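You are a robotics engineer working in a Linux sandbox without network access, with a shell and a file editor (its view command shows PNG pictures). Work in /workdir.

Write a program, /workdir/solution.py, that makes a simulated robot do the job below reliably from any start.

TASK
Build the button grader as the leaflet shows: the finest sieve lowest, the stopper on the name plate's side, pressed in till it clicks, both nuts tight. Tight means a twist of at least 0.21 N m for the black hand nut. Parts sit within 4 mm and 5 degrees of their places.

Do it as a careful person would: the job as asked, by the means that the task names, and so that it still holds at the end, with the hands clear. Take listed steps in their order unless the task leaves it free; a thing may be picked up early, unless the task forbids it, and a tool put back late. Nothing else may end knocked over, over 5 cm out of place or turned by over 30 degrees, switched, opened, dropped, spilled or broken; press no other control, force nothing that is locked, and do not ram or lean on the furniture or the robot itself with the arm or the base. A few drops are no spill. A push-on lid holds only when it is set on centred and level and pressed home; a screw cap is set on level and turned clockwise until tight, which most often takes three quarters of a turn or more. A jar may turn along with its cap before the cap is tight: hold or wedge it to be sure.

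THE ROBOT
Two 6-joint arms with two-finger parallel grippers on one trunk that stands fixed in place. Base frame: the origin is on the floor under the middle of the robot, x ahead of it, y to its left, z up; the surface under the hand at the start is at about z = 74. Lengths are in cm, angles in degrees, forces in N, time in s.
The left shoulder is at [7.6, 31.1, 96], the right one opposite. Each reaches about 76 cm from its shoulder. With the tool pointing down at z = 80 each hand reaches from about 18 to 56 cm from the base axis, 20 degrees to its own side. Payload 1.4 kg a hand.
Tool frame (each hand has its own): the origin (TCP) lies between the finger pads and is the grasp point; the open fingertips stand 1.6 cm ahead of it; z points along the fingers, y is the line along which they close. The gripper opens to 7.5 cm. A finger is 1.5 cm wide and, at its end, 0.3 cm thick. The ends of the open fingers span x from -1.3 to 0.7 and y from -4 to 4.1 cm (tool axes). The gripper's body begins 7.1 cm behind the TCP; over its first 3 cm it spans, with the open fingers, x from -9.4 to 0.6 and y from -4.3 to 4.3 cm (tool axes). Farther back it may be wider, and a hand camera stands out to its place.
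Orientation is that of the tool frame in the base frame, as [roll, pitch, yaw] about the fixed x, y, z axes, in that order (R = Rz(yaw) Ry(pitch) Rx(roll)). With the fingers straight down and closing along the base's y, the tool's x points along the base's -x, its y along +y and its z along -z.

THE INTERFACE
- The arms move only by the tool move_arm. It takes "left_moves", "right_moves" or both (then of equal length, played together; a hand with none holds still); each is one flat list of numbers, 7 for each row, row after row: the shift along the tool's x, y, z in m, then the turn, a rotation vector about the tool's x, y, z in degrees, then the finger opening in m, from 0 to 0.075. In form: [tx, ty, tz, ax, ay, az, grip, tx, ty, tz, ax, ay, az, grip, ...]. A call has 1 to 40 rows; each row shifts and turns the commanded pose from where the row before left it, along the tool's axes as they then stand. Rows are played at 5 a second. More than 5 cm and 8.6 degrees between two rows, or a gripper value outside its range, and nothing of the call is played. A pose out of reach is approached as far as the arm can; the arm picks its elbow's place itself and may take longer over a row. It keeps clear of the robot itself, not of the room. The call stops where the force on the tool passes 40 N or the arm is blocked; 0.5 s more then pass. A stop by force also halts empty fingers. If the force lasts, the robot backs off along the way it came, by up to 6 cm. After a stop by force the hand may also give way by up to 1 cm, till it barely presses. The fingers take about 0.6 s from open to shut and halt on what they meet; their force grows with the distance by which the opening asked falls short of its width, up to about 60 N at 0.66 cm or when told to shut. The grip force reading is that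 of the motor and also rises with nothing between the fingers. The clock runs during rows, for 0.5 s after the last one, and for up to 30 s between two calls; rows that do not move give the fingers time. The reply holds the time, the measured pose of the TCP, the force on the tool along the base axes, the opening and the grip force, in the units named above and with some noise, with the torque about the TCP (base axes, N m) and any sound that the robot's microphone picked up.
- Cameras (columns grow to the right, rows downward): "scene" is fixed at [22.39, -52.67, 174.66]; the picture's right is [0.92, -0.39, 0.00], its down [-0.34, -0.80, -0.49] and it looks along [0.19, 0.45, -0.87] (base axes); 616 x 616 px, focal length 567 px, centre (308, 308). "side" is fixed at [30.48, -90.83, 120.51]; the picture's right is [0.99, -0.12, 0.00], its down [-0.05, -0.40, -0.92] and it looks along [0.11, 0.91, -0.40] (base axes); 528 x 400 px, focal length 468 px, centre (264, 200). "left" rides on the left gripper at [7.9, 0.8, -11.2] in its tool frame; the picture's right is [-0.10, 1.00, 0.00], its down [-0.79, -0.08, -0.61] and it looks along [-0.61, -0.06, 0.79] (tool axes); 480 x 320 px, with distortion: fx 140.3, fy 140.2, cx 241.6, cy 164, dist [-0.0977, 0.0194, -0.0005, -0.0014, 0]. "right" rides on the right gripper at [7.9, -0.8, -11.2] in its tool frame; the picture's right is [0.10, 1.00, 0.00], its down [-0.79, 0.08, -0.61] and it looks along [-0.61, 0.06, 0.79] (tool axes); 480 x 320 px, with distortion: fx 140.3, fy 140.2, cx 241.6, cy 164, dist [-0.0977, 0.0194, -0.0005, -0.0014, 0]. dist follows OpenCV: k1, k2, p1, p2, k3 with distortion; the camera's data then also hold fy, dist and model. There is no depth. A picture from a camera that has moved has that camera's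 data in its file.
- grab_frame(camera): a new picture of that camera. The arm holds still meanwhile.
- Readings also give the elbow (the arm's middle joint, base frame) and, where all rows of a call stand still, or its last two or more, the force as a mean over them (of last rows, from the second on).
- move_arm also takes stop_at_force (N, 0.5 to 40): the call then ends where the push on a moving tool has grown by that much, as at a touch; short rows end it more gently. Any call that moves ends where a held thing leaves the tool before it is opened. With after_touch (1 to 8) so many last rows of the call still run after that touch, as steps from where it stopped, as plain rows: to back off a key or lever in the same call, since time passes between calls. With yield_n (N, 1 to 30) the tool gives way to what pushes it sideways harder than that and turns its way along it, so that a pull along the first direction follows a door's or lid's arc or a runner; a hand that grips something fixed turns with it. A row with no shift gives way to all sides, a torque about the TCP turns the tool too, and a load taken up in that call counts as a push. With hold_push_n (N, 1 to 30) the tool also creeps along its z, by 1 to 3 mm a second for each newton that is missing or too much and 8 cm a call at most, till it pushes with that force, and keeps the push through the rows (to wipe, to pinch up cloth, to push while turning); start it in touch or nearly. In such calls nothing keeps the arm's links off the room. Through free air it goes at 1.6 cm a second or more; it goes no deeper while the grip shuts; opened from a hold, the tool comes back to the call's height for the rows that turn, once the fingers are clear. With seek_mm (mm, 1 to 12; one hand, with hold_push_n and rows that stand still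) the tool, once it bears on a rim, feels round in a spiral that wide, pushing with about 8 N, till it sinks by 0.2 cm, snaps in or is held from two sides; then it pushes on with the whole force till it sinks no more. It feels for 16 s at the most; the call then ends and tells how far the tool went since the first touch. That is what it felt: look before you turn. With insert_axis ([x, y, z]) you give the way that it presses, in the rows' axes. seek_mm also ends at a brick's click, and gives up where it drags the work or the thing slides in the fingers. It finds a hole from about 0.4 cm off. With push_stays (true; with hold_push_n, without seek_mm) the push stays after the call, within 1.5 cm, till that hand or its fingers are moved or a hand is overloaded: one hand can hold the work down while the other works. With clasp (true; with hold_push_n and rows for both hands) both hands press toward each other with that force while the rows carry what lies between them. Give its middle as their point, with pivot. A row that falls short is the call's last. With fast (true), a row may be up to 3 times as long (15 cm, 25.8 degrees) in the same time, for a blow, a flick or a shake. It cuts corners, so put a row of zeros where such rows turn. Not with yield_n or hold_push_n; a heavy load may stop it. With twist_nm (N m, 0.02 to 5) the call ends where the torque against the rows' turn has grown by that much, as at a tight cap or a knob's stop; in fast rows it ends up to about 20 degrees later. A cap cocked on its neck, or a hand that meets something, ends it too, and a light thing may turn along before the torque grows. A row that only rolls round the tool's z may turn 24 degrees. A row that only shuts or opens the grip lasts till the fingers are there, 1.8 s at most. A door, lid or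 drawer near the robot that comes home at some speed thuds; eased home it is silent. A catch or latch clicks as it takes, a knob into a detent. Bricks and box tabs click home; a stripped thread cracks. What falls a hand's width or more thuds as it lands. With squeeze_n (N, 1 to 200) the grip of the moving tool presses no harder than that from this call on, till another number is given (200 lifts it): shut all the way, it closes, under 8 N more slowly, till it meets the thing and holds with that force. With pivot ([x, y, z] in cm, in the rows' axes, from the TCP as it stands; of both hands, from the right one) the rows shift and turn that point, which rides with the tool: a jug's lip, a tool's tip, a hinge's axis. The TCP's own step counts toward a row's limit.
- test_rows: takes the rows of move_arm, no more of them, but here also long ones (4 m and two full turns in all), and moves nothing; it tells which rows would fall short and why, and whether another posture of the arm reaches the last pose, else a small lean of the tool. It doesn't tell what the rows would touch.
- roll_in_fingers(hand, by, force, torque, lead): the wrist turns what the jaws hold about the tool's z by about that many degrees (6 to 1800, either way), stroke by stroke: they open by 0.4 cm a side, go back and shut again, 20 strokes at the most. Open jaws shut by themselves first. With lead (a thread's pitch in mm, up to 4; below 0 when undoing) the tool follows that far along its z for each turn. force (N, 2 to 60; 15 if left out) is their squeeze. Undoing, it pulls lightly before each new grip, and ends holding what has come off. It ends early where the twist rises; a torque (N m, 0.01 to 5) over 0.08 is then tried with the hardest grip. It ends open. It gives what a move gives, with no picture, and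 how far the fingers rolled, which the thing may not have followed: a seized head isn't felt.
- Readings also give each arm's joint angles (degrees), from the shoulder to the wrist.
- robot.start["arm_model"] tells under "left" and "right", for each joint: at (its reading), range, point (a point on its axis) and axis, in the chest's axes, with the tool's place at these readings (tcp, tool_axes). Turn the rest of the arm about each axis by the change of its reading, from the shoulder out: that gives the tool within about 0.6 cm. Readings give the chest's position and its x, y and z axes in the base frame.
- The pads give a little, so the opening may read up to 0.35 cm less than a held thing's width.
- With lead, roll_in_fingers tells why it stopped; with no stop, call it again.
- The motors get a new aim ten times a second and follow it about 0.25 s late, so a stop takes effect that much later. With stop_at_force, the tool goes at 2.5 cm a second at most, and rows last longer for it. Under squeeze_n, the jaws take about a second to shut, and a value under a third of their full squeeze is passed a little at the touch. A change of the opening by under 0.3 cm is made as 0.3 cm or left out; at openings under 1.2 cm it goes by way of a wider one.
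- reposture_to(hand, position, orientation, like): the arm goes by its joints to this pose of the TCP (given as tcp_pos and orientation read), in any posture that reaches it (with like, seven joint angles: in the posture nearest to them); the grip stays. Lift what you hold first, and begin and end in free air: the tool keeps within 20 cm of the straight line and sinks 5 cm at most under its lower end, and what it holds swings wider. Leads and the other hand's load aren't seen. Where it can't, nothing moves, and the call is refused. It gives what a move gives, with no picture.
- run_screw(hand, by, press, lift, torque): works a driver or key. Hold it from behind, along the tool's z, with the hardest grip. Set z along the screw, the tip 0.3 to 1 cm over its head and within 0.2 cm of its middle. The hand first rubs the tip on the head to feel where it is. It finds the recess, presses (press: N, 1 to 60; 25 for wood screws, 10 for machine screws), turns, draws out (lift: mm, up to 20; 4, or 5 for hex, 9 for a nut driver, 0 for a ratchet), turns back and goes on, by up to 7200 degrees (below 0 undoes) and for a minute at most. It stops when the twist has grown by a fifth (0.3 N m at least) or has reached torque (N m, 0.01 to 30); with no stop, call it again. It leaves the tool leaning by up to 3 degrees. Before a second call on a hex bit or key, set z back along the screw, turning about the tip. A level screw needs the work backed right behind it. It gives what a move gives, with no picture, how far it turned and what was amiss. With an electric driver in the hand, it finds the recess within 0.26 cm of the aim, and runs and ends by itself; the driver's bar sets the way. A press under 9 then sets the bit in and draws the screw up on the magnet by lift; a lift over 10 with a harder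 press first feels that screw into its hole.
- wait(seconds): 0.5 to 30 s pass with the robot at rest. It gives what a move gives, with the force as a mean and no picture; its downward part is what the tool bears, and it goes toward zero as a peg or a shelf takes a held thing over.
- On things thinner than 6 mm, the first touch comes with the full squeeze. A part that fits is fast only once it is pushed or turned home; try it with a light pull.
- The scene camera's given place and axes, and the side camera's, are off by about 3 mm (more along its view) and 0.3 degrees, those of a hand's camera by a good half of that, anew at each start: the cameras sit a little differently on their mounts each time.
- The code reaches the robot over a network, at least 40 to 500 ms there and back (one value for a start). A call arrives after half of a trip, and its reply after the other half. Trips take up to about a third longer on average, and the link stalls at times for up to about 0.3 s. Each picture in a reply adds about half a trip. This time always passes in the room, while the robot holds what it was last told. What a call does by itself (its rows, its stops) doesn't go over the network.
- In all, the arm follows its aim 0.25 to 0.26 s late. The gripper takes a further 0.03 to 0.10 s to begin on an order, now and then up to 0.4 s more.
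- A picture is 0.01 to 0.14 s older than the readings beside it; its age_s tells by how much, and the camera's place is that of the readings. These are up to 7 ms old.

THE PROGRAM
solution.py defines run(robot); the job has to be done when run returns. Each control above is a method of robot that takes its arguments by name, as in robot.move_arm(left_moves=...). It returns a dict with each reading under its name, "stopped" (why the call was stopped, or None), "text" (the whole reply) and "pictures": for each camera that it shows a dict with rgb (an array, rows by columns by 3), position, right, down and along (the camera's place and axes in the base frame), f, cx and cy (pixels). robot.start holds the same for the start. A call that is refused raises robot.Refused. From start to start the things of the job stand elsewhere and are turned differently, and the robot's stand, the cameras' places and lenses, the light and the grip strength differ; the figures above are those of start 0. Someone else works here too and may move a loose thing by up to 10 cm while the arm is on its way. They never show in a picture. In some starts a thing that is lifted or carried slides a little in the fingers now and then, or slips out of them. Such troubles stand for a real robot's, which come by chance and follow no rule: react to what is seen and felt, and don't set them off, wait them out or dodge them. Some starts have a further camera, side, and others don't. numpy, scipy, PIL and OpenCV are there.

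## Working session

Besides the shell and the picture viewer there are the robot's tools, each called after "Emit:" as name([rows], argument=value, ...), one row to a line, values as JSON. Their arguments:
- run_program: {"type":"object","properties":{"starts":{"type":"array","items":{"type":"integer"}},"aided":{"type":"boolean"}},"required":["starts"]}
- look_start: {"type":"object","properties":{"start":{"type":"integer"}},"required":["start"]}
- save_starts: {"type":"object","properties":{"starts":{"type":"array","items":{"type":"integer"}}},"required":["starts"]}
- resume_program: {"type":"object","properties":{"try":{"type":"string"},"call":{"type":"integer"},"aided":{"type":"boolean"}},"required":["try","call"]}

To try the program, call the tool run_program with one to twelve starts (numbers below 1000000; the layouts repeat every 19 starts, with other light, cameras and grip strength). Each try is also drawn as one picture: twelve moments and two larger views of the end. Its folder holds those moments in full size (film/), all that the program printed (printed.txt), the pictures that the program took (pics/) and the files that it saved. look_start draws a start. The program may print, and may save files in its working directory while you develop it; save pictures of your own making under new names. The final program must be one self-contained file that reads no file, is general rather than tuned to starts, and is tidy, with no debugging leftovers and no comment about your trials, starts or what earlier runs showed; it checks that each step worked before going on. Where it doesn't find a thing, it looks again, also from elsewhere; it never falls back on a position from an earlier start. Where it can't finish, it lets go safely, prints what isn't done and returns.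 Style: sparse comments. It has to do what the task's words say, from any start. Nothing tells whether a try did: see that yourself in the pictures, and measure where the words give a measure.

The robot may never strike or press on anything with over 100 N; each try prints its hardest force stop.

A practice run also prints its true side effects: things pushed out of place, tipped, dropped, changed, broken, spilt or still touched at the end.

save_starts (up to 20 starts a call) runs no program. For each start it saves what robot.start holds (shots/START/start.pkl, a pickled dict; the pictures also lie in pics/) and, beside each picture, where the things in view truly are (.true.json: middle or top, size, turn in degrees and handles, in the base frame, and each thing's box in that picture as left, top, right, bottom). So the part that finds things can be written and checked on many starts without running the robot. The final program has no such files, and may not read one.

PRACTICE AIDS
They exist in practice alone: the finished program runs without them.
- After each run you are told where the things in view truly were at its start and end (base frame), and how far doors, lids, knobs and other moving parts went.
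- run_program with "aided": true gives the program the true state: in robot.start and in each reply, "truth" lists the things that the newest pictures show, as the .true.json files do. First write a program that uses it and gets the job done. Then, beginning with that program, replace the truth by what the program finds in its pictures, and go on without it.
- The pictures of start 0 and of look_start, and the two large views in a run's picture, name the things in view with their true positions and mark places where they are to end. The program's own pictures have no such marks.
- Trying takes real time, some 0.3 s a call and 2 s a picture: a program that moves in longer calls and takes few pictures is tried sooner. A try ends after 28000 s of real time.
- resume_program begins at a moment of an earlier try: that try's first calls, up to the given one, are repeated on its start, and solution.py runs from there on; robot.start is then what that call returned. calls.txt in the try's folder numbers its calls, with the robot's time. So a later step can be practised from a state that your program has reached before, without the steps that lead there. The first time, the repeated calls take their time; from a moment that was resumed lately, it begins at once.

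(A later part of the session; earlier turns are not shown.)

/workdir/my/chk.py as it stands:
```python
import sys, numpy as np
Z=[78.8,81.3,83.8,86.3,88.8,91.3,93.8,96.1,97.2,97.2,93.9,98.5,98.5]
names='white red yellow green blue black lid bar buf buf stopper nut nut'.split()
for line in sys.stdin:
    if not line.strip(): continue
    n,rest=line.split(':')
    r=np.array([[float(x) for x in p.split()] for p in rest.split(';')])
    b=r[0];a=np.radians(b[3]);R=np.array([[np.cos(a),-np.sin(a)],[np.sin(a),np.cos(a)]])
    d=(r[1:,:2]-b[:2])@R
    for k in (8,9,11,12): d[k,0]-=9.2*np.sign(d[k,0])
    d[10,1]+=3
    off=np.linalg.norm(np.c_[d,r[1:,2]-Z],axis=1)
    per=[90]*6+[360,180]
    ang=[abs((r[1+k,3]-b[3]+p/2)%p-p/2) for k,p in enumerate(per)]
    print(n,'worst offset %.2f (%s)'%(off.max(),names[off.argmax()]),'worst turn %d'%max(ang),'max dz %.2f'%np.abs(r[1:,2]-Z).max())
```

Emit:
run_program(starts=[257,258,259,260,261,262,263,264,265,266,267,268], aided=false)

```text
start 257: the program ran to its end; ended at 1740 s after 800 calls; force stops 0; side effects: none; picture: runs/083_start257/film.png
truly, at the start (base frame, cm): grader base middle [59.9, 7.9, 86.4], turned -95.0 degrees; white catch pan middle [66.6, 46.5, 75.5], turned 137.0 degrees; red sieve middle [58.9, -13.9, 75.5], turned 165.0 degrees; yellow sieve middle [38.6, 31.5, 75.5], turned 84.0 degrees; green sieve middle [57.5, -31.5, 75.5], turned -78.0 degrees; blue sieve middle [43.7, 47.8, 75.5], turned -77.0 degrees; black sieve middle [36.6, -15.0, 75.5], turned -114.0 degrees; wooden lid middle [60.4, 28.9, 75.5], turned 12.0 degrees; cross bar middle [34.0, 10.7, 74.6], turned -118.0 degrees; rubber buffer middle [41.6, -46.7, 74.5], turned 77.0 degrees; rubber buffer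 middle [30.9, -39.7, 74.5], turned -143.0 degrees; orange stopper middle [46.7, 9.5, 75.1], turned -133.0 degrees; black hand nut middle [46.4, -42.4, 74.8], turned -90.0 degrees; black hand nut middle [36.5, -27.0, 74.8], turned -95.0 degrees
truly, at the end (base frame, cm): grader base middle [42.1, -1.0, 86.4], turned -106.0 degrees; white catch pan middle [42.1, -1.0, 78.8], turned -16.0 degrees; red sieve middle [42.1, -1.0, 81.3], turned 164.0 degrees; yellow sieve middle [42.2, -1.0, 83.8], turned -16.0 degrees; green sieve middle [42.2, -1.0, 86.3], turned -106.0 degrees; blue sieve middle [42.1, -0.9, 88.8], turned -106.0 degrees; black sieve middle [42.1, -1.0, 91.3], turned -106.0 degrees; wooden lid middle [42.0, -1.0, 93.8], turned -106.0 degrees; cross bar middle [41.9, -1.1, 96.1], turned -106.0 degrees; rubber buffer middle [39.5, -9.8, 97.2], turned 161.0 degrees; rubber buffer middle [44.5, 7.9, 97.2], turned -126.0 degrees; orange stopper middle [39.1, -0.1, 93.9], turned -146.0 degrees; black hand nut middle [44.6, 7.9, 98.5], turned 10.0 degrees; black hand nut middle [39.5, -9.8, 98.5], turned -50.0 degrees
Setback: the stopper is not where it was
The button grader is built.

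start 258: the program ran to its end; ended at 1648 s after 757 calls; force stops 0; side effects: none; picture: runs/083_start258/film.png
truly, at the start (base frame, cm): grader base middle [53.5, 10.1, 86.4], turned 179.0 degrees; white catch pan middle [63.5, 48.3, 75.5], turned -68.0 degrees; red sieve middle [63.7, -6.2, 75.5], turned 73.0 degrees; yellow sieve middle [34.2, 28.5, 75.5], turned -95.0 degrees; green sieve middle [53.1, -28.2, 75.5], turned -90.0 degrees; blue sieve middle [46.6, 48.5, 75.5], turned -103.0 degrees; black sieve middle [39.0, -13.0, 75.5], turned 11.0 degrees; wooden lid middle [61.9, 27.0, 75.5], turned -94.0 degrees; cross bar middle [36.6, 9.2, 74.6], turned 85.0 degrees; rubber buffer middle [42.6, -24.2, 74.5], turned -83.0 degrees; rubber buffer middle [61.0, -42.5, 74.5], turned 83.0 degrees; orange stopper middle [43.1, -35.4, 75.1], turned -125.0 degrees; black hand nut middle [28.2, -1.6, 74.8], turned 113.0 degrees; black hand nut middle [52.7, -2.2, 74.8], turned 53.0 degrees
truly, at the end (base frame, cm): grader base middle [43.2, 5.8, 86.4], turned -118.0 degrees; white catch pan middle [43.2, 5.9, 78.8], turned -28.0 degrees; red sieve middle [43.2, 5.9, 81.3], turned 152.0 degrees; yellow sieve middle [43.2, 5.9, 83.8], turned -28.0 degrees; green sieve middle [43.1, 5.9, 86.3], turned -29.0 degrees; blue sieve middle [43.2, 6.0, 88.8], turned -29.0 degrees; black sieve middle [43.2, 5.9, 91.3], turned 61.0 degrees; wooden lid middle [43.2, 5.8, 93.8], turned -119.0 degrees; cross bar middle [43.2, 5.7, 96.1], turned 61.0 degrees; rubber buffer middle [38.8, -2.4, 97.2], turned -31.0 degrees; rubber buffer middle [47.5, 13.9, 97.2], turned 146.0 degrees; orange stopper middle [40.5, 7.3, 93.9], turned -63.0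 degrees; black hand nut middle [47.6, 13.9, 98.5], turned -134.0 degrees; black hand nut middle [38.8, -2.3, 98.5], turned 72.0 degrees
The button grader is built.

start 259: the program ran to its end; ended at 1609 s after 706 calls; force stops 0; side effects: none; picture: runs/083_start259/film.png
truly, at the start (base frame, cm): grader base middle [48.7, 6.1, 86.4], turned -83.0 degrees; white catch pan middle [55.7, 46.4, 75.5], turned 11.0 degrees; red sieve middle [60.6, -18.3, 75.5], turned 0.0 degrees; yellow sieve middle [37.3, 26.0, 75.5], turned -90.0 degrees; green sieve middle [60.7, -33.7, 75.5], turned -139.0 degrees; blue sieve middle [37.0, 43.0, 75.5], turned 70.0 degrees; black sieve middle [40.3, -19.1, 75.5], turned -102.0 degrees; wooden lid middle [57.0, 27.7, 75.5], turned -78.0 degrees; cross bar middle [31.0, 0.4, 74.6], turned -99.0 degrees; rubber buffer middle [33.8, -35.7, 74.5], turned -12.0 degrees; rubber buffer middle [52.3, -46.4, 74.5], turned -98.0 degrees; orange stopper middle [65.1, 2.8, 75.1], turned -9.0 degrees; black hand nut middle [34.1, -31.0, 74.8], turned 110.0 degrees; black hand nut middle [46.1, -38.0, 74.8], turned 54.0 degrees
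truly, at the end (base frame, cm): grader base middle [40.9, -11.7, 86.4], turned -103.0 degrees; white catch pan middle [40.9, -11.7, 78.8], turned -103.0 degrees; red sieve middle [40.8, -11.7, 81.3], turned 77.0 degrees; yellow sieve middle [40.7, -11.7, 83.8], turned 167.0 degrees; green sieve middle [40.6, -11.6, 86.3], turned -103.0 degrees; blue sieve middle [40.6, -11.6, 88.8], turned -13.0 degrees; black sieve middle [40.6, -11.7, 91.3], turned -103.0 degrees; wooden lid middle [40.7, -11.7, 93.8], turned -103.0 degrees; cross bar middle [40.8, -11.8, 96.1], turned -103.0 degrees; rubber buffer middle [42.9, -2.8, 97.2], turned 116.0 degrees; rubber buffer middle [38.9, -20.7, 97.2], turned -4.0 degrees; orange stopper middle [37.7, -11.1, 93.9], turned -70.0 degrees; black hand nut middle [42.9, -2.7, 98.5], turned -163.0 degrees; black hand nut middle [38.9, -20.7, 98.5], turned 104.0 degrees
Setback: the green is not where it was
The button grader is built.

start 260: the program ran to its end; ended at 1627 s after 724 calls; force stops 0; side effects: none; picture: runs/083_start260/film.png
truly, at the start (base frame, cm): grader base middle [49.8, 10.8, 86.4], turned -91.0 degrees; white catch pan middle [61.2, 55.5, 75.5], turned -24.0 degrees; red sieve middle [63.2, -10.8, 75.5], turned 171.0 degrees; yellow sieve middle [42.6, 35.0, 75.5], turned -118.0 degrees; green sieve middle [70.4, -26.6, 75.5], turned -112.0 degrees; blue sieve middle [40.3, 55.2, 75.5], turned -123.0 degrees; black sieve middle [34.7, -11.7, 75.5], turned -103.0 degrees; wooden lid middle [59.5, 33.8, 75.5], turned -92.0 degrees; cross bar middle [34.6, 12.5, 74.6], turned 98.0 degrees; rubber buffer middle [50.2, -39.4, 74.5], turned -145.0 degrees; rubber buffer middle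 [44.7, -23.4, 74.5], turned -23.0 degrees; orange stopper middle [36.8, -29.7, 75.1], turned -23.0 degrees; black hand nut middle [32.4, -40.6, 74.8], turned -7.0 degrees; black hand nut middle [51.6, -19.4, 74.8], turned -16.0 degrees
truly, at the end (base frame, cm): grader base middle [41.8, 3.8, 86.4], turned -117.0 degrees; white catch pan middle [41.9, 3.8, 78.8], turned 153.0 degrees; red sieve middle [41.9, 3.9, 81.3], turned 153.0 degrees; yellow sieve middle [41.8, 3.9, 83.8], turned 153.0 degrees; green sieve middle [41.8, 4.0, 86.3], turned -27.0 degrees; blue sieve middle [41.8, 3.9, 88.8], turned 63.0 degrees; black sieve middle [41.8, 3.9, 91.3], turned -117.0 degrees; wooden lid middle [41.8, 4.0, 93.8], turned -117.0 degrees; cross bar middle [41.9, 4.0, 96.1], turned 63.0 degrees; rubber buffer middle [46.0, 12.0, 97.2], turned -91.0 degrees; rubber buffer middle [37.5, -4.3, 97.2], turned 37.0 degrees; orange stopper middle [39.1, 5.3, 93.9], turned 29.0 degrees; black hand nut middle [46.1, 12.0, 98.5], turned 77.0 degrees; black hand nut middle [37.6, -4.3, 98.5], turned 30.0 degrees
Setback: the lid is not where it was
The button grader is built.

start 261: the program ran to its end; ended at 1540 s after 713 calls; force stops 0; side effects: none; picture: runs/083_start261/film.png
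truly, at the start (base frame, cm): grader base middle [51.9, 5.6, 86.4], turned -91.0 degrees; white catch pan middle [63.2, 44.8, 75.5], turned -40.0 degrees; red sieve middle [61.8, -13.9, 75.5], turned 83.0 degrees; yellow sieve middle [38.2, 29.0, 75.5], turned 80.0 degrees; green sieve middle [66.6, -40.4, 75.5], turned -103.0 degrees; blue sieve middle [44.6, 44.8, 75.5], turned -10.0 degrees; black sieve middle [36.5, -18.8, 75.5], turned -41.0 degrees; wooden lid middle [57.3, 26.1, 75.5], turned -99.0 degrees; cross bar middle [33.9, 9.9, 74.6], turned -74.0 degrees; rubber buffer middle [31.3, -45.1, 74.5], turned 53.0 degrees; rubber buffer middle [51.1, -26.5, 74.5], turned 136.0 degrees; orange stopper middle [37.4, -5.1, 75.1], turned -168.0 degrees; black hand nut middle [43.9, -31.1, 74.8], turned 62.0 degrees; black hand nut middle [47.1, -41.9, 74.8], turned -134.0 degrees
truly, at the end (base frame, cm): grader base middle [43.6, 1.8, 86.4], turned -88.0 degrees; white catch pan middle [43.6, 1.9, 78.8], turned -88.0 degrees; red sieve middle [43.6, 1.8, 81.3], turned 92.0 degrees; yellow sieve middle [43.6, 1.8, 83.8], turned 2.0 degrees; green sieve middle [43.6, 1.8, 86.3], turned 2.0 degrees; blue sieve middle [43.7, 1.8, 88.8], turned -88.0 degrees; black sieve middle [43.6, 1.7, 91.3], turned 2.0 degrees; wooden lid middle [43.6, 1.6, 93.8], turned -88.0 degrees; cross bar middle [43.5, 1.7, 96.1], turned -88.0 degrees; rubber buffer middle [43.2, 10.9, 97.2], turned 71.0 degrees; rubber buffer middle [43.8, -7.4, 97.2], turned -147.0 degrees; orange stopper middle [40.6, 1.5, 93.9], turned 153.0 degrees; black hand nut middle [43.9, -7.4, 98.5], turned 100.0 degrees; black hand nut middle [43.3, 11.0, 98.5], turned -46.0 degrees
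The button grader is built.

start 262: the program ran to its end; ended at 1893 s after 781 calls; force stops 0; side effects: none; picture: runs/083_start262/film.png
truly, at the start (base frame, cm): grader base middle [53.1, 8.4, 86.4], turned -94.0 degrees; white catch pan middle [58.4, 49.7, 75.5], turned 86.0 degrees; red sieve middle [49.7, -13.7, 75.5], turned -64.0 degrees; yellow sieve middle [39.5, 31.3, 75.5], turned 9.0 degrees; green sieve middle [64.6, -34.5, 75.5], turned 77.0 degrees; blue sieve middle [41.7, 48.7, 75.5], turned 72.0 degrees; black sieve middle [33.5, -11.7, 75.5], turned -82.0 degrees; wooden lid middle [57.5, 32.4, 75.5], turned -106.0 degrees; cross bar middle [35.5, 13.7, 74.6], turned -131.0 degrees; rubber buffer middle [63.7, -5.1, 74.5], turned 171.0 degrees; rubber buffer middle [34.9, -24.7, 74.5], turned -20.0 degrees; orange stopper middle [35.9, -37.7, 75.1], turned -153.0 degrees; black hand nut middle [42.0, -42.3, 74.8], turned 101.0 degrees; black hand nut middle [51.0, -41.0, 74.8], turned 18.0 degrees
truly, at the end (base frame, cm): grader base middle [44.1, 6.1, 86.4], turned -120.0 degrees; white catch pan middle [44.1, 6.1, 78.8], turned -30.0 degrees; red sieve middle [44.2, 6.1, 81.3], turned -30.0 degrees; yellow sieve middle [44.2, 6.1, 83.8], turned -120.0 degrees; green sieve middle [44.1, 6.1, 86.3], turned 150.0 degrees; blue sieve middle [44.1, 6.1, 88.8], turned -30.0 degrees; black sieve middle [44.1, 6.1, 91.3], turned -120.0 degrees; wooden lid middle [44.2, 6.1, 93.8], turned -120.0 degrees; cross bar middle [44.1, 6.0, 96.1], turned -120.0 degrees; rubber buffer middle [48.7, 14.0, 97.2], turned -167.0 degrees; rubber buffer middle [39.6, -2.0, 97.2], turned 18.0 degrees; orange stopper middle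 [41.6, 7.5, 93.9], turned -83.0 degrees; black hand nut middle [48.7, 14.0, 98.5], turned -141.0 degrees; black hand nut middle [39.6, -1.9, 98.5], turned 94.0 degrees
Setback: the bar would not go in
The button grader is built.

start 263: the program ran to its end; ended at 1493 s after 680 calls; force stops 0; side effects: none; picture: runs/083_start263/film.png
truly, at the start (base frame, cm): grader base middle [48.7, 4.8, 86.4], turned -88.0 degrees; white catch pan middle [59.8, 45.6, 75.5], turned 23.0 degrees; red sieve middle [53.1, -16.7, 75.5], turned -169.0 degrees; yellow sieve middle [34.2, 28.2, 75.5], turned -137.0 degrees; green sieve middle [52.8, -37.8, 75.5], turned -32.0 degrees; blue sieve middle [32.4, 49.5, 75.5], turned -20.0 degrees; black sieve middle [37.4, -16.1, 75.5], turned -96.0 degrees; wooden lid middle [53.3, 26.1, 75.5], turned -101.0 degrees; cross bar middle [32.0, 5.1, 74.6], turned 94.0 degrees; rubber buffer middle [40.7, -48.6, 74.5], turned -178.0 degrees; rubber buffer middle [25.4, -13.3, 74.5], turned 52.0 degrees; orange stopper middle [34.8, -38.2, 75.1], turned 153.0 degrees; black hand nut middle [37.5, -26.0, 74.8], turned -111.0 degrees; black hand nut middle [30.1, -30.4, 74.8], turned 27.0 degrees
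truly, at the end (base frame, cm): grader base middle [43.6, 0.9, 86.4], turned -98.0 degrees; white catch pan middle [43.6, 0.9, 78.8], turned -98.0 degrees; red sieve middle [43.6, 0.9, 81.3], turned -98.0 degrees; yellow sieve middle [43.6, 0.9, 83.8], turned 172.0 degrees; green sieve middle [43.5, 0.9, 86.3], turned 82.0 degrees; blue sieve middle [43.4, 0.9, 88.8], turned 172.0 degrees; black sieve middle [43.4, 1.0, 91.3], turned -98.0 degrees; wooden lid middle [43.4, 1.0, 93.8], turned -98.0 degrees; cross bar middle [43.5, 0.9, 96.1], turned 82.0 degrees; rubber buffer middle [42.2, -8.2, 97.2], turned -63.0 degrees; rubber buffer middle [44.8, 10.0, 97.2], turned 43.0 degrees; orange stopper middle [40.5, 1.4, 93.9], turned 75.0 degrees; black hand nut middle [42.3, -8.2, 98.5], turned -65.0 degrees; black hand nut middle [44.9, 10.0, 98.5], turned 103.0 degrees
Setback: the stopper is not where it was
The button grader is built.

start 264: the program ran to its end; ended at 1649 s after 721 calls; force stops 0; side effects: none; picture: runs/083_start264/film.png
truly, at the start (base frame, cm): grader base middle [47.5, 14.9, 86.4], turned 87.0 degrees; white catch pan middle [52.1, 56.1, 75.5], turned -69.0 degrees; red sieve middle [48.8, -7.2, 75.5], turned 7.0 degrees; yellow sieve middle [25.9, 34.9, 75.5], turned 62.0 degrees; green sieve middle [53.0, -23.1, 75.5], turned -127.0 degrees; blue sieve middle [34.0, 56.0, 75.5], turned 35.0 degrees; black sieve middle [33.9, -9.0, 75.5], turned -91.0 degrees; wooden lid middle [42.5, 36.2, 75.5], turned -103.0 degrees; cross bar middle [30.5, 13.4, 74.6], turned -104.0 degrees; rubber buffer middle [39.4, -22.3, 74.5], turned 76.0 degrees; rubber buffer middle [40.2, -34.0, 74.5], turned 32.0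 degrees; orange stopper middle [39.7, -28.0, 75.1], turned 136.0 degrees; black hand nut middle [19.7, 9.7, 74.8], turned 1.0 degrees; black hand nut middle [21.6, -21.1, 74.8], turned 147.0 degrees; leaflet middle [74.3, 8.4, 87.3], turned -88.0 degrees
truly, at the end (base frame, cm): grader base middle [42.3, 3.1, 86.4], turned 76.0 degrees; white catch pan middle [42.3, 3.1, 78.8], turned 166.0 degrees; red sieve middle [42.3, 3.2, 81.3], turned -14.0 degrees; yellow sieve middle [42.3, 3.3, 83.8], turned -104.0 degrees; green sieve middle [42.3, 3.3, 86.3], turned -104.0 degrees; blue sieve middle [42.3, 3.3, 88.8], turned -104.0 degrees; black sieve middle [42.2, 3.3, 91.3], turned -104.0 degrees; wooden lid middle [42.2, 3.3, 93.8], turned 76.0 degrees; cross bar middle [42.3, 3.2, 96.1], turned -104.0 degrees; rubber buffer middle [44.5, 12.1, 97.2], turned 53.0 degrees; rubber buffer middle [40.0, -5.8, 97.2], turned 112.0 degrees; orange stopper middle [45.1, 2.6, 93.9], turned -158.0 degrees; black hand nut middle [40.0, -5.8, 98.5], turned 87.0 degrees; black hand nut middle [44.5, 12.0, 98.5], turned -162.0 degrees
The button grader is built.

start 265: the program ran to its end; ended at 1776 s after 714 calls; force stops 0; side effects: none; picture: runs/083_start265/film.png
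truly, at the start (base frame, cm): grader base middle [49.3, 3.9, 86.4], turned -97.0 degrees; white catch pan middle [56.8, 50.1, 75.5], turned -112.0 degrees; red sieve middle [58.3, -17.7, 75.5], turned -85.0 degrees; yellow sieve middle [37.4, 26.1, 75.5], turned 23.0 degrees; green sieve middle [63.2, -33.1, 75.5], turned -111.0 degrees; blue sieve middle [35.7, 43.4, 75.5], turned -157.0 degrees; black sieve middle [43.4, -17.7, 75.5], turned -93.0 degrees; wooden lid middle [60.6, 31.6, 75.5], turned 175.0 degrees; cross bar middle [34.3, 4.9, 74.6], turned -71.0 degrees; rubber buffer middle [30.1, -30.2, 74.5], turned 154.0 degrees; rubber buffer middle [61.4, -44.0, 74.5], turned 168.0 degrees; orange stopper middle [30.4, -22.7, 75.1], turned 78.0 degrees; black hand nut middle [42.8, -30.7, 74.8], turned 123.0 degrees; black hand nut middle [32.7, -14.5, 74.8], turned -165.0 degrees
truly, at the end (base frame, cm): grader base middle [42.1, -2.6, 86.4], turned -82.0 degrees; white catch pan middle [42.1, -2.5, 78.8], turned -171.0 degrees; red sieve middle [42.2, -2.5, 81.3], turned 9.0 degrees; yellow sieve middle [42.1, -2.4, 83.8], turned -81.0 degrees; green sieve middle [42.1, -2.5, 86.3], turned -81.0 degrees; blue sieve middle [42.0, -2.6, 88.8], turned 99.0 degrees; black sieve middle [42.0, -2.6, 91.3], turned 9.0 degrees; wooden lid middle [42.0, -2.5, 93.8], turned -81.0 degrees; cross bar middle [42.1, -2.6, 96.1], turned -82.0 degrees; rubber buffer middle [40.8, 6.5, 97.2], turned -176.0 degrees; rubber buffer middle [43.5, -11.7, 97.2], turned -103.0 degrees; orange stopper middle [39.1, -3.0, 93.9], turned 46.0 degrees; black hand nut middle [43.5, -11.7, 98.5], turned 164.0 degrees; black hand nut middle [40.8, 6.5, 98.5], turned 129.0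 degrees
The button grader is built.

start 266: the program ran to its end; ended at 1562 s after 669 calls; force stops 0; side effects: none; picture: runs/083_start266/film.png
truly, at the start (base frame, cm): grader base middle [49.3, 14.6, 86.4], turned -84.0 degrees; white catch pan middle [64.0, 55.2, 75.5], turned 103.0 degrees; red sieve middle [60.8, -7.1, 75.5], turned 95.0 degrees; yellow sieve middle [45.7, 37.6, 75.5], turned -83.0 degrees; green sieve middle [72.7, -22.5, 75.5], turned 113.0 degrees; blue sieve middle [47.2, 53.6, 75.5], turned -122.0 degrees; black sieve middle [44.1, -6.2, 75.5], turned -91.0 degrees; wooden lid middle [60.6, 34.4, 75.5], turned -94.0 degrees; cross bar middle [29.7, 25.6, 74.6], turned 91.0 degrees; rubber buffer middle [38.4, -40.3, 74.5], turned -65.0 degrees; rubber buffer middle [30.8, -2.6, 74.5], turned 49.0 degrees; orange stopper middle [33.0, -22.9, 75.1], turned -157.0 degrees; black hand nut middle [33.2, -12.1, 74.8], turned -123.0 degrees; black hand nut middle [48.9, -21.3, 74.8], turned -140.0 degrees
truly, at the end (base frame, cm): grader base middle [43.9, 2.0, 86.4], turned -94.0 degrees; white catch pan middle [44.0, 2.1, 78.8], turned -4.0 degrees; red sieve middle [44.1, 2.2, 81.3], turned 176.0 degrees; yellow sieve middle [44.1, 2.2, 83.8], turned 176.0 degrees; green sieve middle [44.0, 2.2, 86.3], turned 176.0 degrees; blue sieve middle [44.0, 2.1, 88.8], turned 86.0 degrees; black sieve middle [44.0, 2.1, 91.3], turned -94.0 degrees; wooden lid middle [44.1, 2.0, 93.8], turned -94.0 degrees; cross bar middle [43.9, 1.9, 96.1], turned 86.0 degrees; rubber buffer middle [43.3, -7.2, 97.2], turned 34.0 degrees; rubber buffer middle [44.6, 11.2, 97.2], turned 24.0 degrees; orange stopper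 middle [41.1, 2.2, 93.9], turned 179.0 degrees; black hand nut middle [44.6, 11.2, 98.5], turned -82.0 degrees; black hand nut middle [43.3, -7.1, 98.5], turned -112.0 degrees
The button grader is built.

start 267: the program ran to its end; ended at 1603 s after 695 calls; force stops 0; side effects: none; picture: runs/083_start267/film.png
truly, at the start (base frame, cm): grader base middle [45.1, 9.4, 86.4], turned 177.0 degrees; white catch pan middle [54.7, 48.4, 75.5], turned -120.0 degrees; red sieve middle [50.5, -8.3, 75.5], turned 109.0 degrees; yellow sieve middle [31.0, 32.3, 75.5], turned 70.0 degrees; green sieve middle [36.2, -28.8, 75.5], turned 170.0 degrees; blue sieve middle [35.6, 56.3, 75.5], turned 83.0 degrees; black sieve middle [27.1, -13.8, 75.5], turned 165.0 degrees; wooden lid middle [49.1, 26.3, 75.5], turned -66.0 degrees; cross bar middle [23.2, 7.0, 74.6], turned 112.0 degrees; rubber buffer middle [32.0, -39.1, 74.5], turned 179.0 degrees; rubber buffer middle [49.9, -23.9, 74.5], turned 158.0 degrees; orange stopper middle [37.6, -7.7, 75.1], turned 22.0 degrees; black hand nut middle [20.9, -26.5, 74.8], turned 179.0 degrees; black hand nut middle [22.1, -32.1, 74.8], turned 153.0 degrees; leaflet middle [74.2, 8.4, 87.3], turned -96.0 degrees
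truly, at the end (base frame, cm): grader base middle [34.9, 2.1, 86.4], turned -160.0 degrees; white catch pan middle [35.0, 2.1, 78.8], turned -160.0 degrees; red sieve middle [35.0, 2.1, 81.3], turned -160.0 degrees; yellow sieve middle [35.0, 2.0, 83.8], turned 110.0 degrees; green sieve middle [35.0, 2.0, 86.3], turned -160.0 degrees; blue sieve middle [34.9, 1.9, 88.8], turned 110.0 degrees; black sieve middle [34.8, 2.0, 91.3], turned -69.0 degrees; wooden lid middle [34.9, 2.1, 93.8], turned -159.0 degrees; cross bar middle [35.0, 2.1, 96.1], turned 20.0 degrees; rubber buffer middle [43.5, 5.2, 97.2], turned -107.0 degrees; rubber buffer middle [26.3, -1.1, 97.2], turned 153.0 degrees; orange stopper middle [33.8, 4.9, 93.9], turned 23.0 degrees; black hand nut middle [43.6, 5.3, 98.5], turned -154.0 degrees; black hand nut middle [26.3, -1.1, 98.5], turned -115.0 degrees
The button grader is built.

start 268: the program ran to its end; ended at 1867 s after 907 calls; force stops 0; side effects: none; picture: runs/083_start268/film.png
truly, at the start (base frame, cm): grader base middle [43.4, 12.6, 86.4], turned -172.0 degrees; white catch pan middle [47.8, 63.7, 75.5], turned -179.0 degrees; red sieve middle [47.4, -4.4, 75.5], turned -98.0 degrees; yellow sieve middle [34.2, 33.6, 75.5], turned 0.0 degrees; green sieve middle [41.1, -29.1, 75.5], turned -178.0 degrees; blue sieve middle [30.8, 53.0, 75.5], turned 104.0 degrees; black sieve middle [28.5, -5.4, 75.5], turned -74.0 degrees; wooden lid middle [49.7, 38.9, 75.5], turned 78.0 degrees; cross bar middle [26.7, 15.5, 74.6], turned -86.0 degrees; rubber buffer middle [61.7, -10.5, 74.5], turned -121.0 degrees; rubber buffer middle [39.6, -18.0, 74.5], turned -171.0 degrees; orange stopper middle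 [18.1, -2.2, 75.1], turned 82.0 degrees; black hand nut middle [21.1, 15.4, 74.8], turned -172.0 degrees; black hand nut middle [24.0, -17.8, 74.8], turned 116.0 degrees; leaflet middle [73.5, 16.3, 87.3], turned -87.0 degrees
truly, at the end (base frame, cm): grader base middle [34.6, 3.0, 86.4], turned -144.0 degrees; white catch pan middle [34.6, 3.0, 78.8], turned -144.0 degrees; red sieve middle [34.6, 3.0, 81.3], turned -54.0 degrees; yellow sieve middle [34.7, 3.1, 83.8], turned 36.0 degrees; green sieve middle [34.7, 3.0, 86.3], turned -144.0 degrees; blue sieve middle [34.6, 3.0, 88.8], turned 126.0 degrees; black sieve middle [34.6, 3.0, 91.3], turned 36.0 degrees; wooden lid middle [34.6, 3.1, 93.8], turned -144.0 degrees; cross bar middle [34.6, 3.0, 96.1], turned -145.0 degrees; rubber buffer middle [42.0, 8.3, 97.2], turned -105.0 degrees; rubber buffer middle [27.1, -2.5, 97.2], turned -165.0 degrees; orange stopper middle [32.9, 5.5, 93.9], turned -163.0 degrees; black hand nut middle [42.0, 8.3, 98.5], turned 156.0 degrees; black hand nut middle [27.1, -2.4, 98.5], turned -177.0 degrees
Setback: the nut would not go in
The button grader is built.
```

```bash
cd /workdir; python3 my/chk.py <<'E'
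257: 42.1 -1.0 86.4 -106; 42.1 -1.0 78.8 -16; 42.1 -1.0 81.3 164; 42.2 -1.0 83.8 -16; 42.2 -1.0 86.3 -106; 42.1 -0.9 88.8 -106; 42.1 -1.0 91.3 -106; 42.0 -1.0 93.8 -106; 41.9 -1.1 96.1 -106; 39.5 -9.8 97.2 0; 44.5 7.9 97.2 0; 39.1 -0.1 93.9 0; 44.6 7.9 98.5 0; 39.5 -9.8 98.5 0
258: 43.2 5.8 86.4 -118; 43.2 5.9 78.8 -28; 43.2 5.9 81.3 152; 43.2 5.9 83.8 -28; 43.1 5.9 86.3 -29; 43.2 6.0 88.8 -29; 43.2 5.9 91.3 61; 43.2 5.8 93.8 -119; 43.2 5.7 96.1 61; 38.8 -2.4 97.2 0; 47.5 13.9 97.2 0; 40.5 7.3 93.9 0; 47.6 13.9 98.5 0; 38.8 -2.3 98.5 0
259: 40.9 -11.7 86.4 -103; 40.9 -11.7 78.8 -103; 40.8 -11.7 81.3 77; 40.7 -11.7 83.8 167; 40.6 -11.6 86.3 -103; 40.6 -11.6 88.8 -13; 40.6 -11.7 91.3 -103; 40.7 -11.7 93.8 -103; 40.8 -11.8 96.1 -103; 42.9 -2.8 97.2 0; 38.9 -20.7 97.2 0; 37.7 -11.1 93.9 0; 42.9 -2.7 98.5 0; 38.9 -20.7 98.5 0
260: 41.8 3.8 86.4 -117; 41.9 3.8 78.8 153; 41.9 3.9 81.3 153; 41.8 3.9 83.8 153; 41.8 4.0 86.3 -27; 41.8 3.9 88.8 63; 41.8 3.9 91.3 -117; 41.8 4.0 93.8 -117; 41.9 4.0 96.1 63; 46.0 12.0 97.2 0; 37.5 -4.3 97.2 0; 39.1 5.3 93.9 0; 46.1 12.0 98.5 0; 37.6 -4.3 98.5 0
261: 43.6 1.8 86.4 -88; 43.6 1.9 78.8 -88; 43.6 1.8 81.3 92; 43.6 1.8 83.8 2; 43.6 1.8 86.3 2; 43.7 1.8 88.8 -88; 43.6 1.7 91.3 2; 43.6 1.6 93.8 -88; 43.5 1.7 96.1 -88; 43.2 10.9 97.2 0; 43.8 -7.4 97.2 0; 40.6 1.5 93.9 0; 43.9 -7.4 98.5 0; 43.3 11.0 98.5 0
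262: 44.1 6.1 86.4 -120; 44.1 6.1 78.8 -30; 44.2 6.1 81.3 -30; 44.2 6.1 83.8 -120; 44.1 6.1 86.3 150; 44.1 6.1 88.8 -30; 44.1 6.1 91.3 -120; 44.2 6.1 93.8 -120; 44.1 6.0 96.1 -120; 48.7 14.0 97.2 0; 39.6 -2.0 97.2 0; 41.6 7.5 93.9 0; 48.7 14.0 98.5 0; 39.6 -1.9 98.5 0
263: 43.6 0.9 86.4 -98; 43.6 0.9 78.8 -98; 43.6 0.9 81.3 -98; 43.6 0.9 83.8 172; 43.5 0.9 86.3 82; 43.4 0.9 88.8 172; 43.4 1.0 91.3 -98; 43.4 1.0 93.8 -98; 43.5 0.9 96.1 82; 42.2 -8.2 97.2 0; 44.8 10.0 97.2 0; 40.5 1.4 93.9 0; 42.3 -8.2 98.5 0; 44.9 10.0 98.5 0
264: 42.3 3.1 86.4 76; 42.3 3.1 78.8 166; 42.3 3.2 81.3 -14; 42.3 3.3 83.8 -104; 42.3 3.3 86.3 -104; 42.3 3.3 88.8 -104; 42.2 3.3 91.3 -104; 42.2 3.3 93.8 76; 42.3 3.2 96.1 -104; 44.5 12.1 97.2 0; 40.0 -5.8 97.2 0; 45.1 2.6 93.9 0; 40.0 -5.8 98.5 0; 44.5 12.0 98.5 0
265: 42.1 -2.6 86.4 -82; 42.1 -2.5 78.8 -171; 42.2 -2.5 81.3 9; 42.1 -2.4 83.8 -81; 42.1 -2.5 86.3 -81; 42.0 -2.6 88.8 99; 42.0 -2.6 91.3 9; 42.0 -2.5 93.8 -81; 42.1 -2.6 96.1 -82; 40.8 6.5 97.2 0; 43.5 -11.7 97.2 0; 39.1 -3.0 93.9 0; 43.5 -11.7 98.5 0; 40.8 6.5 98.5 0
266: 43.9 2.0 86.4 -94; 44.0 2.1 78.8 -4; 44.1 2.2 81.3 176; 44.1 2.2 83.8 176; 44.0 2.2 86.3 176; 44.0 2.1 88.8 86; 44.0 2.1 91.3 -94; 44.1 2.0 93.8 -94; 43.9 1.9 96.1 86; 43.3 -7.2 97.2 0; 44.6 11.2 97.2 0; 41.1 2.2 93.9 0; 44.6 11.2 98.5 0; 43.3 -7.1 98.5 0
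267: 34.9 2.1 86.4 -160; 35.0 2.1 78.8 -160; 35.0 2.1 81.3 -160; 35.0 2.0 83.8 110; 35.0 2.0 86.3 -160; 34.9 1.9 88.8 110; 34.8 2.0 91.3 -69; 34.9 2.1 93.8 -159; 35.0 2.1 96.1 20; 43.5 5.2 97.2 0; 26.3 -1.1 97.2 0; 33.8 4.9 93.9 0; 43.6 5.3 98.5 0; 26.3 -1.1 98.5 0
268: 34.6 3.0 86.4 -144; 34.6 3.0 78.8 -144; 34.6 3.0 81.3 -54; 34.7 3.1 83.8 36; 34.7 3.0 86.3 -144; 34.6 3.0 88.8 126; 34.6 3.0 91.3 36; 34.6 3.1 93.8 -144; 34.6 3.0 96.1 -145; 42.0 8.3 97.2 0; 27.1 -2.5 97.2 0; 32.9 5.5 93.9 0; 42.0 8.3 98.5 0; 27.1 -2.4 98.5 0
E
md5sum solution.py my/final_082.py; cat runs/082_start2*/printed.txt runs/083_start2*/printed.txt | sort | uniq -c
```

```text
257 worst offset 0.22 (bar) worst turn 0 max dz 0.00
258 worst offset 0.20 (blue) worst turn 1 max dz 0.00
259 worst offset 0.32 (green) worst turn 0 max dz 0.00
260 worst offset 0.22 (bar) worst turn 0 max dz 0.00
261 worst offset 0.20 (lid) worst turn 0 max dz 0.00
262 worst offset 0.17 (buf) worst turn 0 max dz 0.00
263 worst offset 0.22 (black) worst turn 0 max dz 0.00
264 worst offset 0.25 (stopper) worst turn 0 max dz 0.00
265 worst offset 0.20 (yellow) worst turn 1 max dz 0.00
266 worst offset 0.28 (red) worst turn 0 max dz 0.00
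267 worst offset 0.20 (blue) worst turn 1 max dz 0.00
268 worst offset 0.14 (yellow) worst turn 1 max dz 0.00
b5475252e8ebc1e3285900ff6e7e1212  solution.py
b5475252e8ebc1e3285900ff6e7e1212  my/final_082.py
      1 Setback: a move was stopped: stopped in row 14 (left hand): the held thing left the tool; the commanded pose is now the measured one
      1 Setback: a move was stopped: stopped in row 6 (left hand): the held thing left the tool; the commanded pose is now the measured one
      1 Setback: the bar would not go in
      2 Setback: the green is not where it was
      1 Setback: the lid is not where it was
      1 Setback: the nut would not go in
      1 Setback: the red is not where it was
      2 Setback: the stopper is not where it was
      1 Setback: the yellow is not where it was
     24 The button grader is built.
```

View /workdir/my/mesh_all.png

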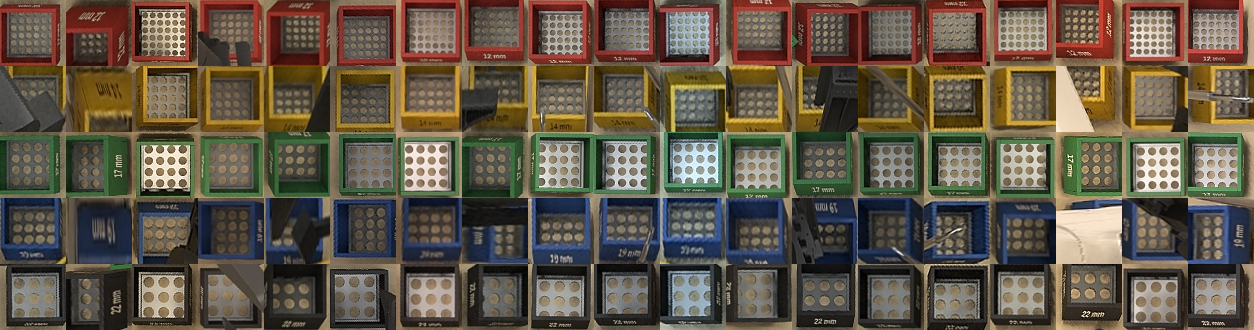

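View /workdir/runs/083_start268/film.png

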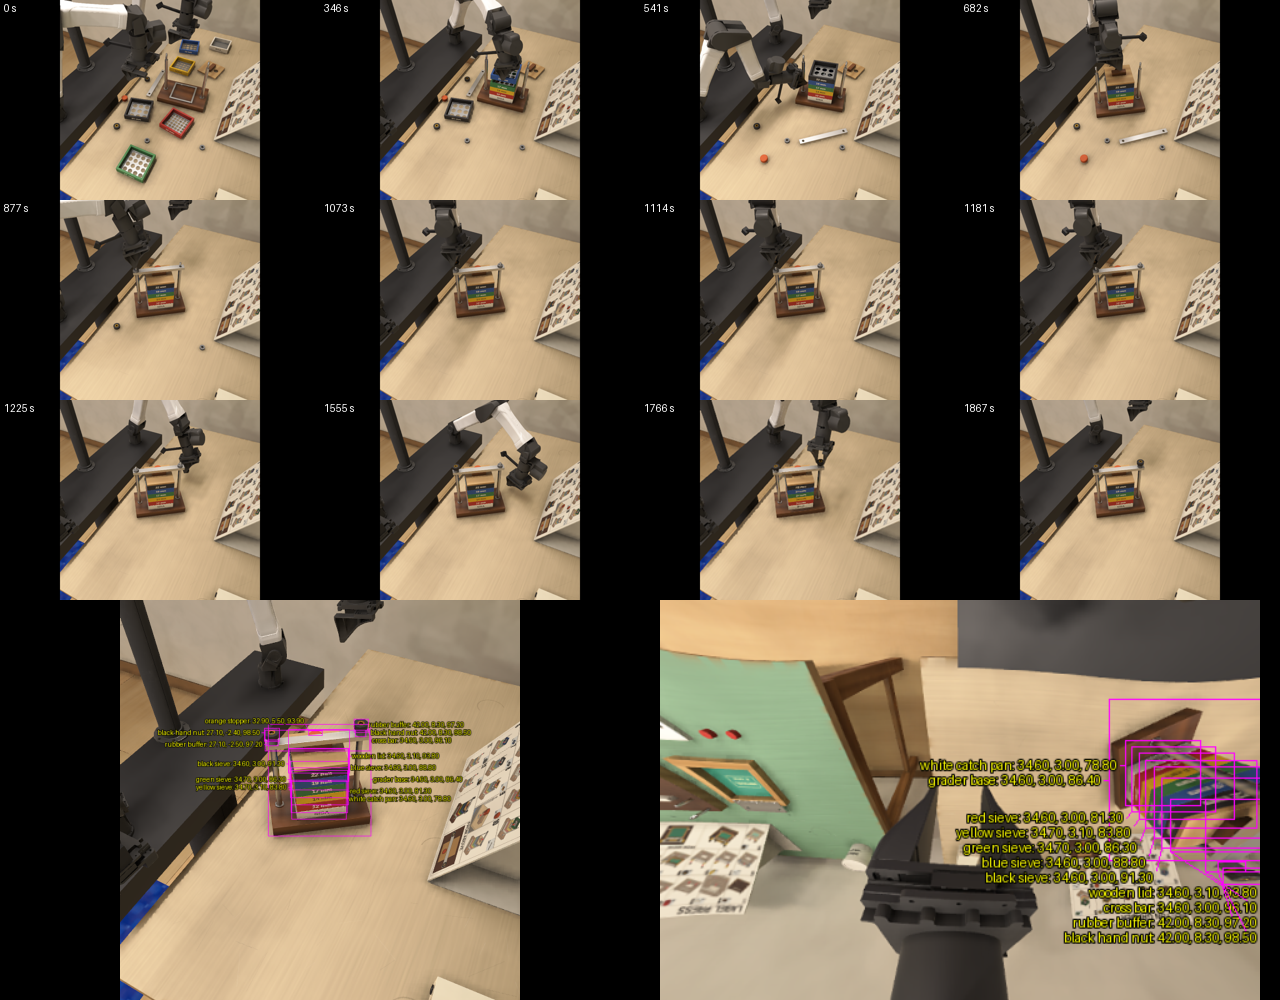

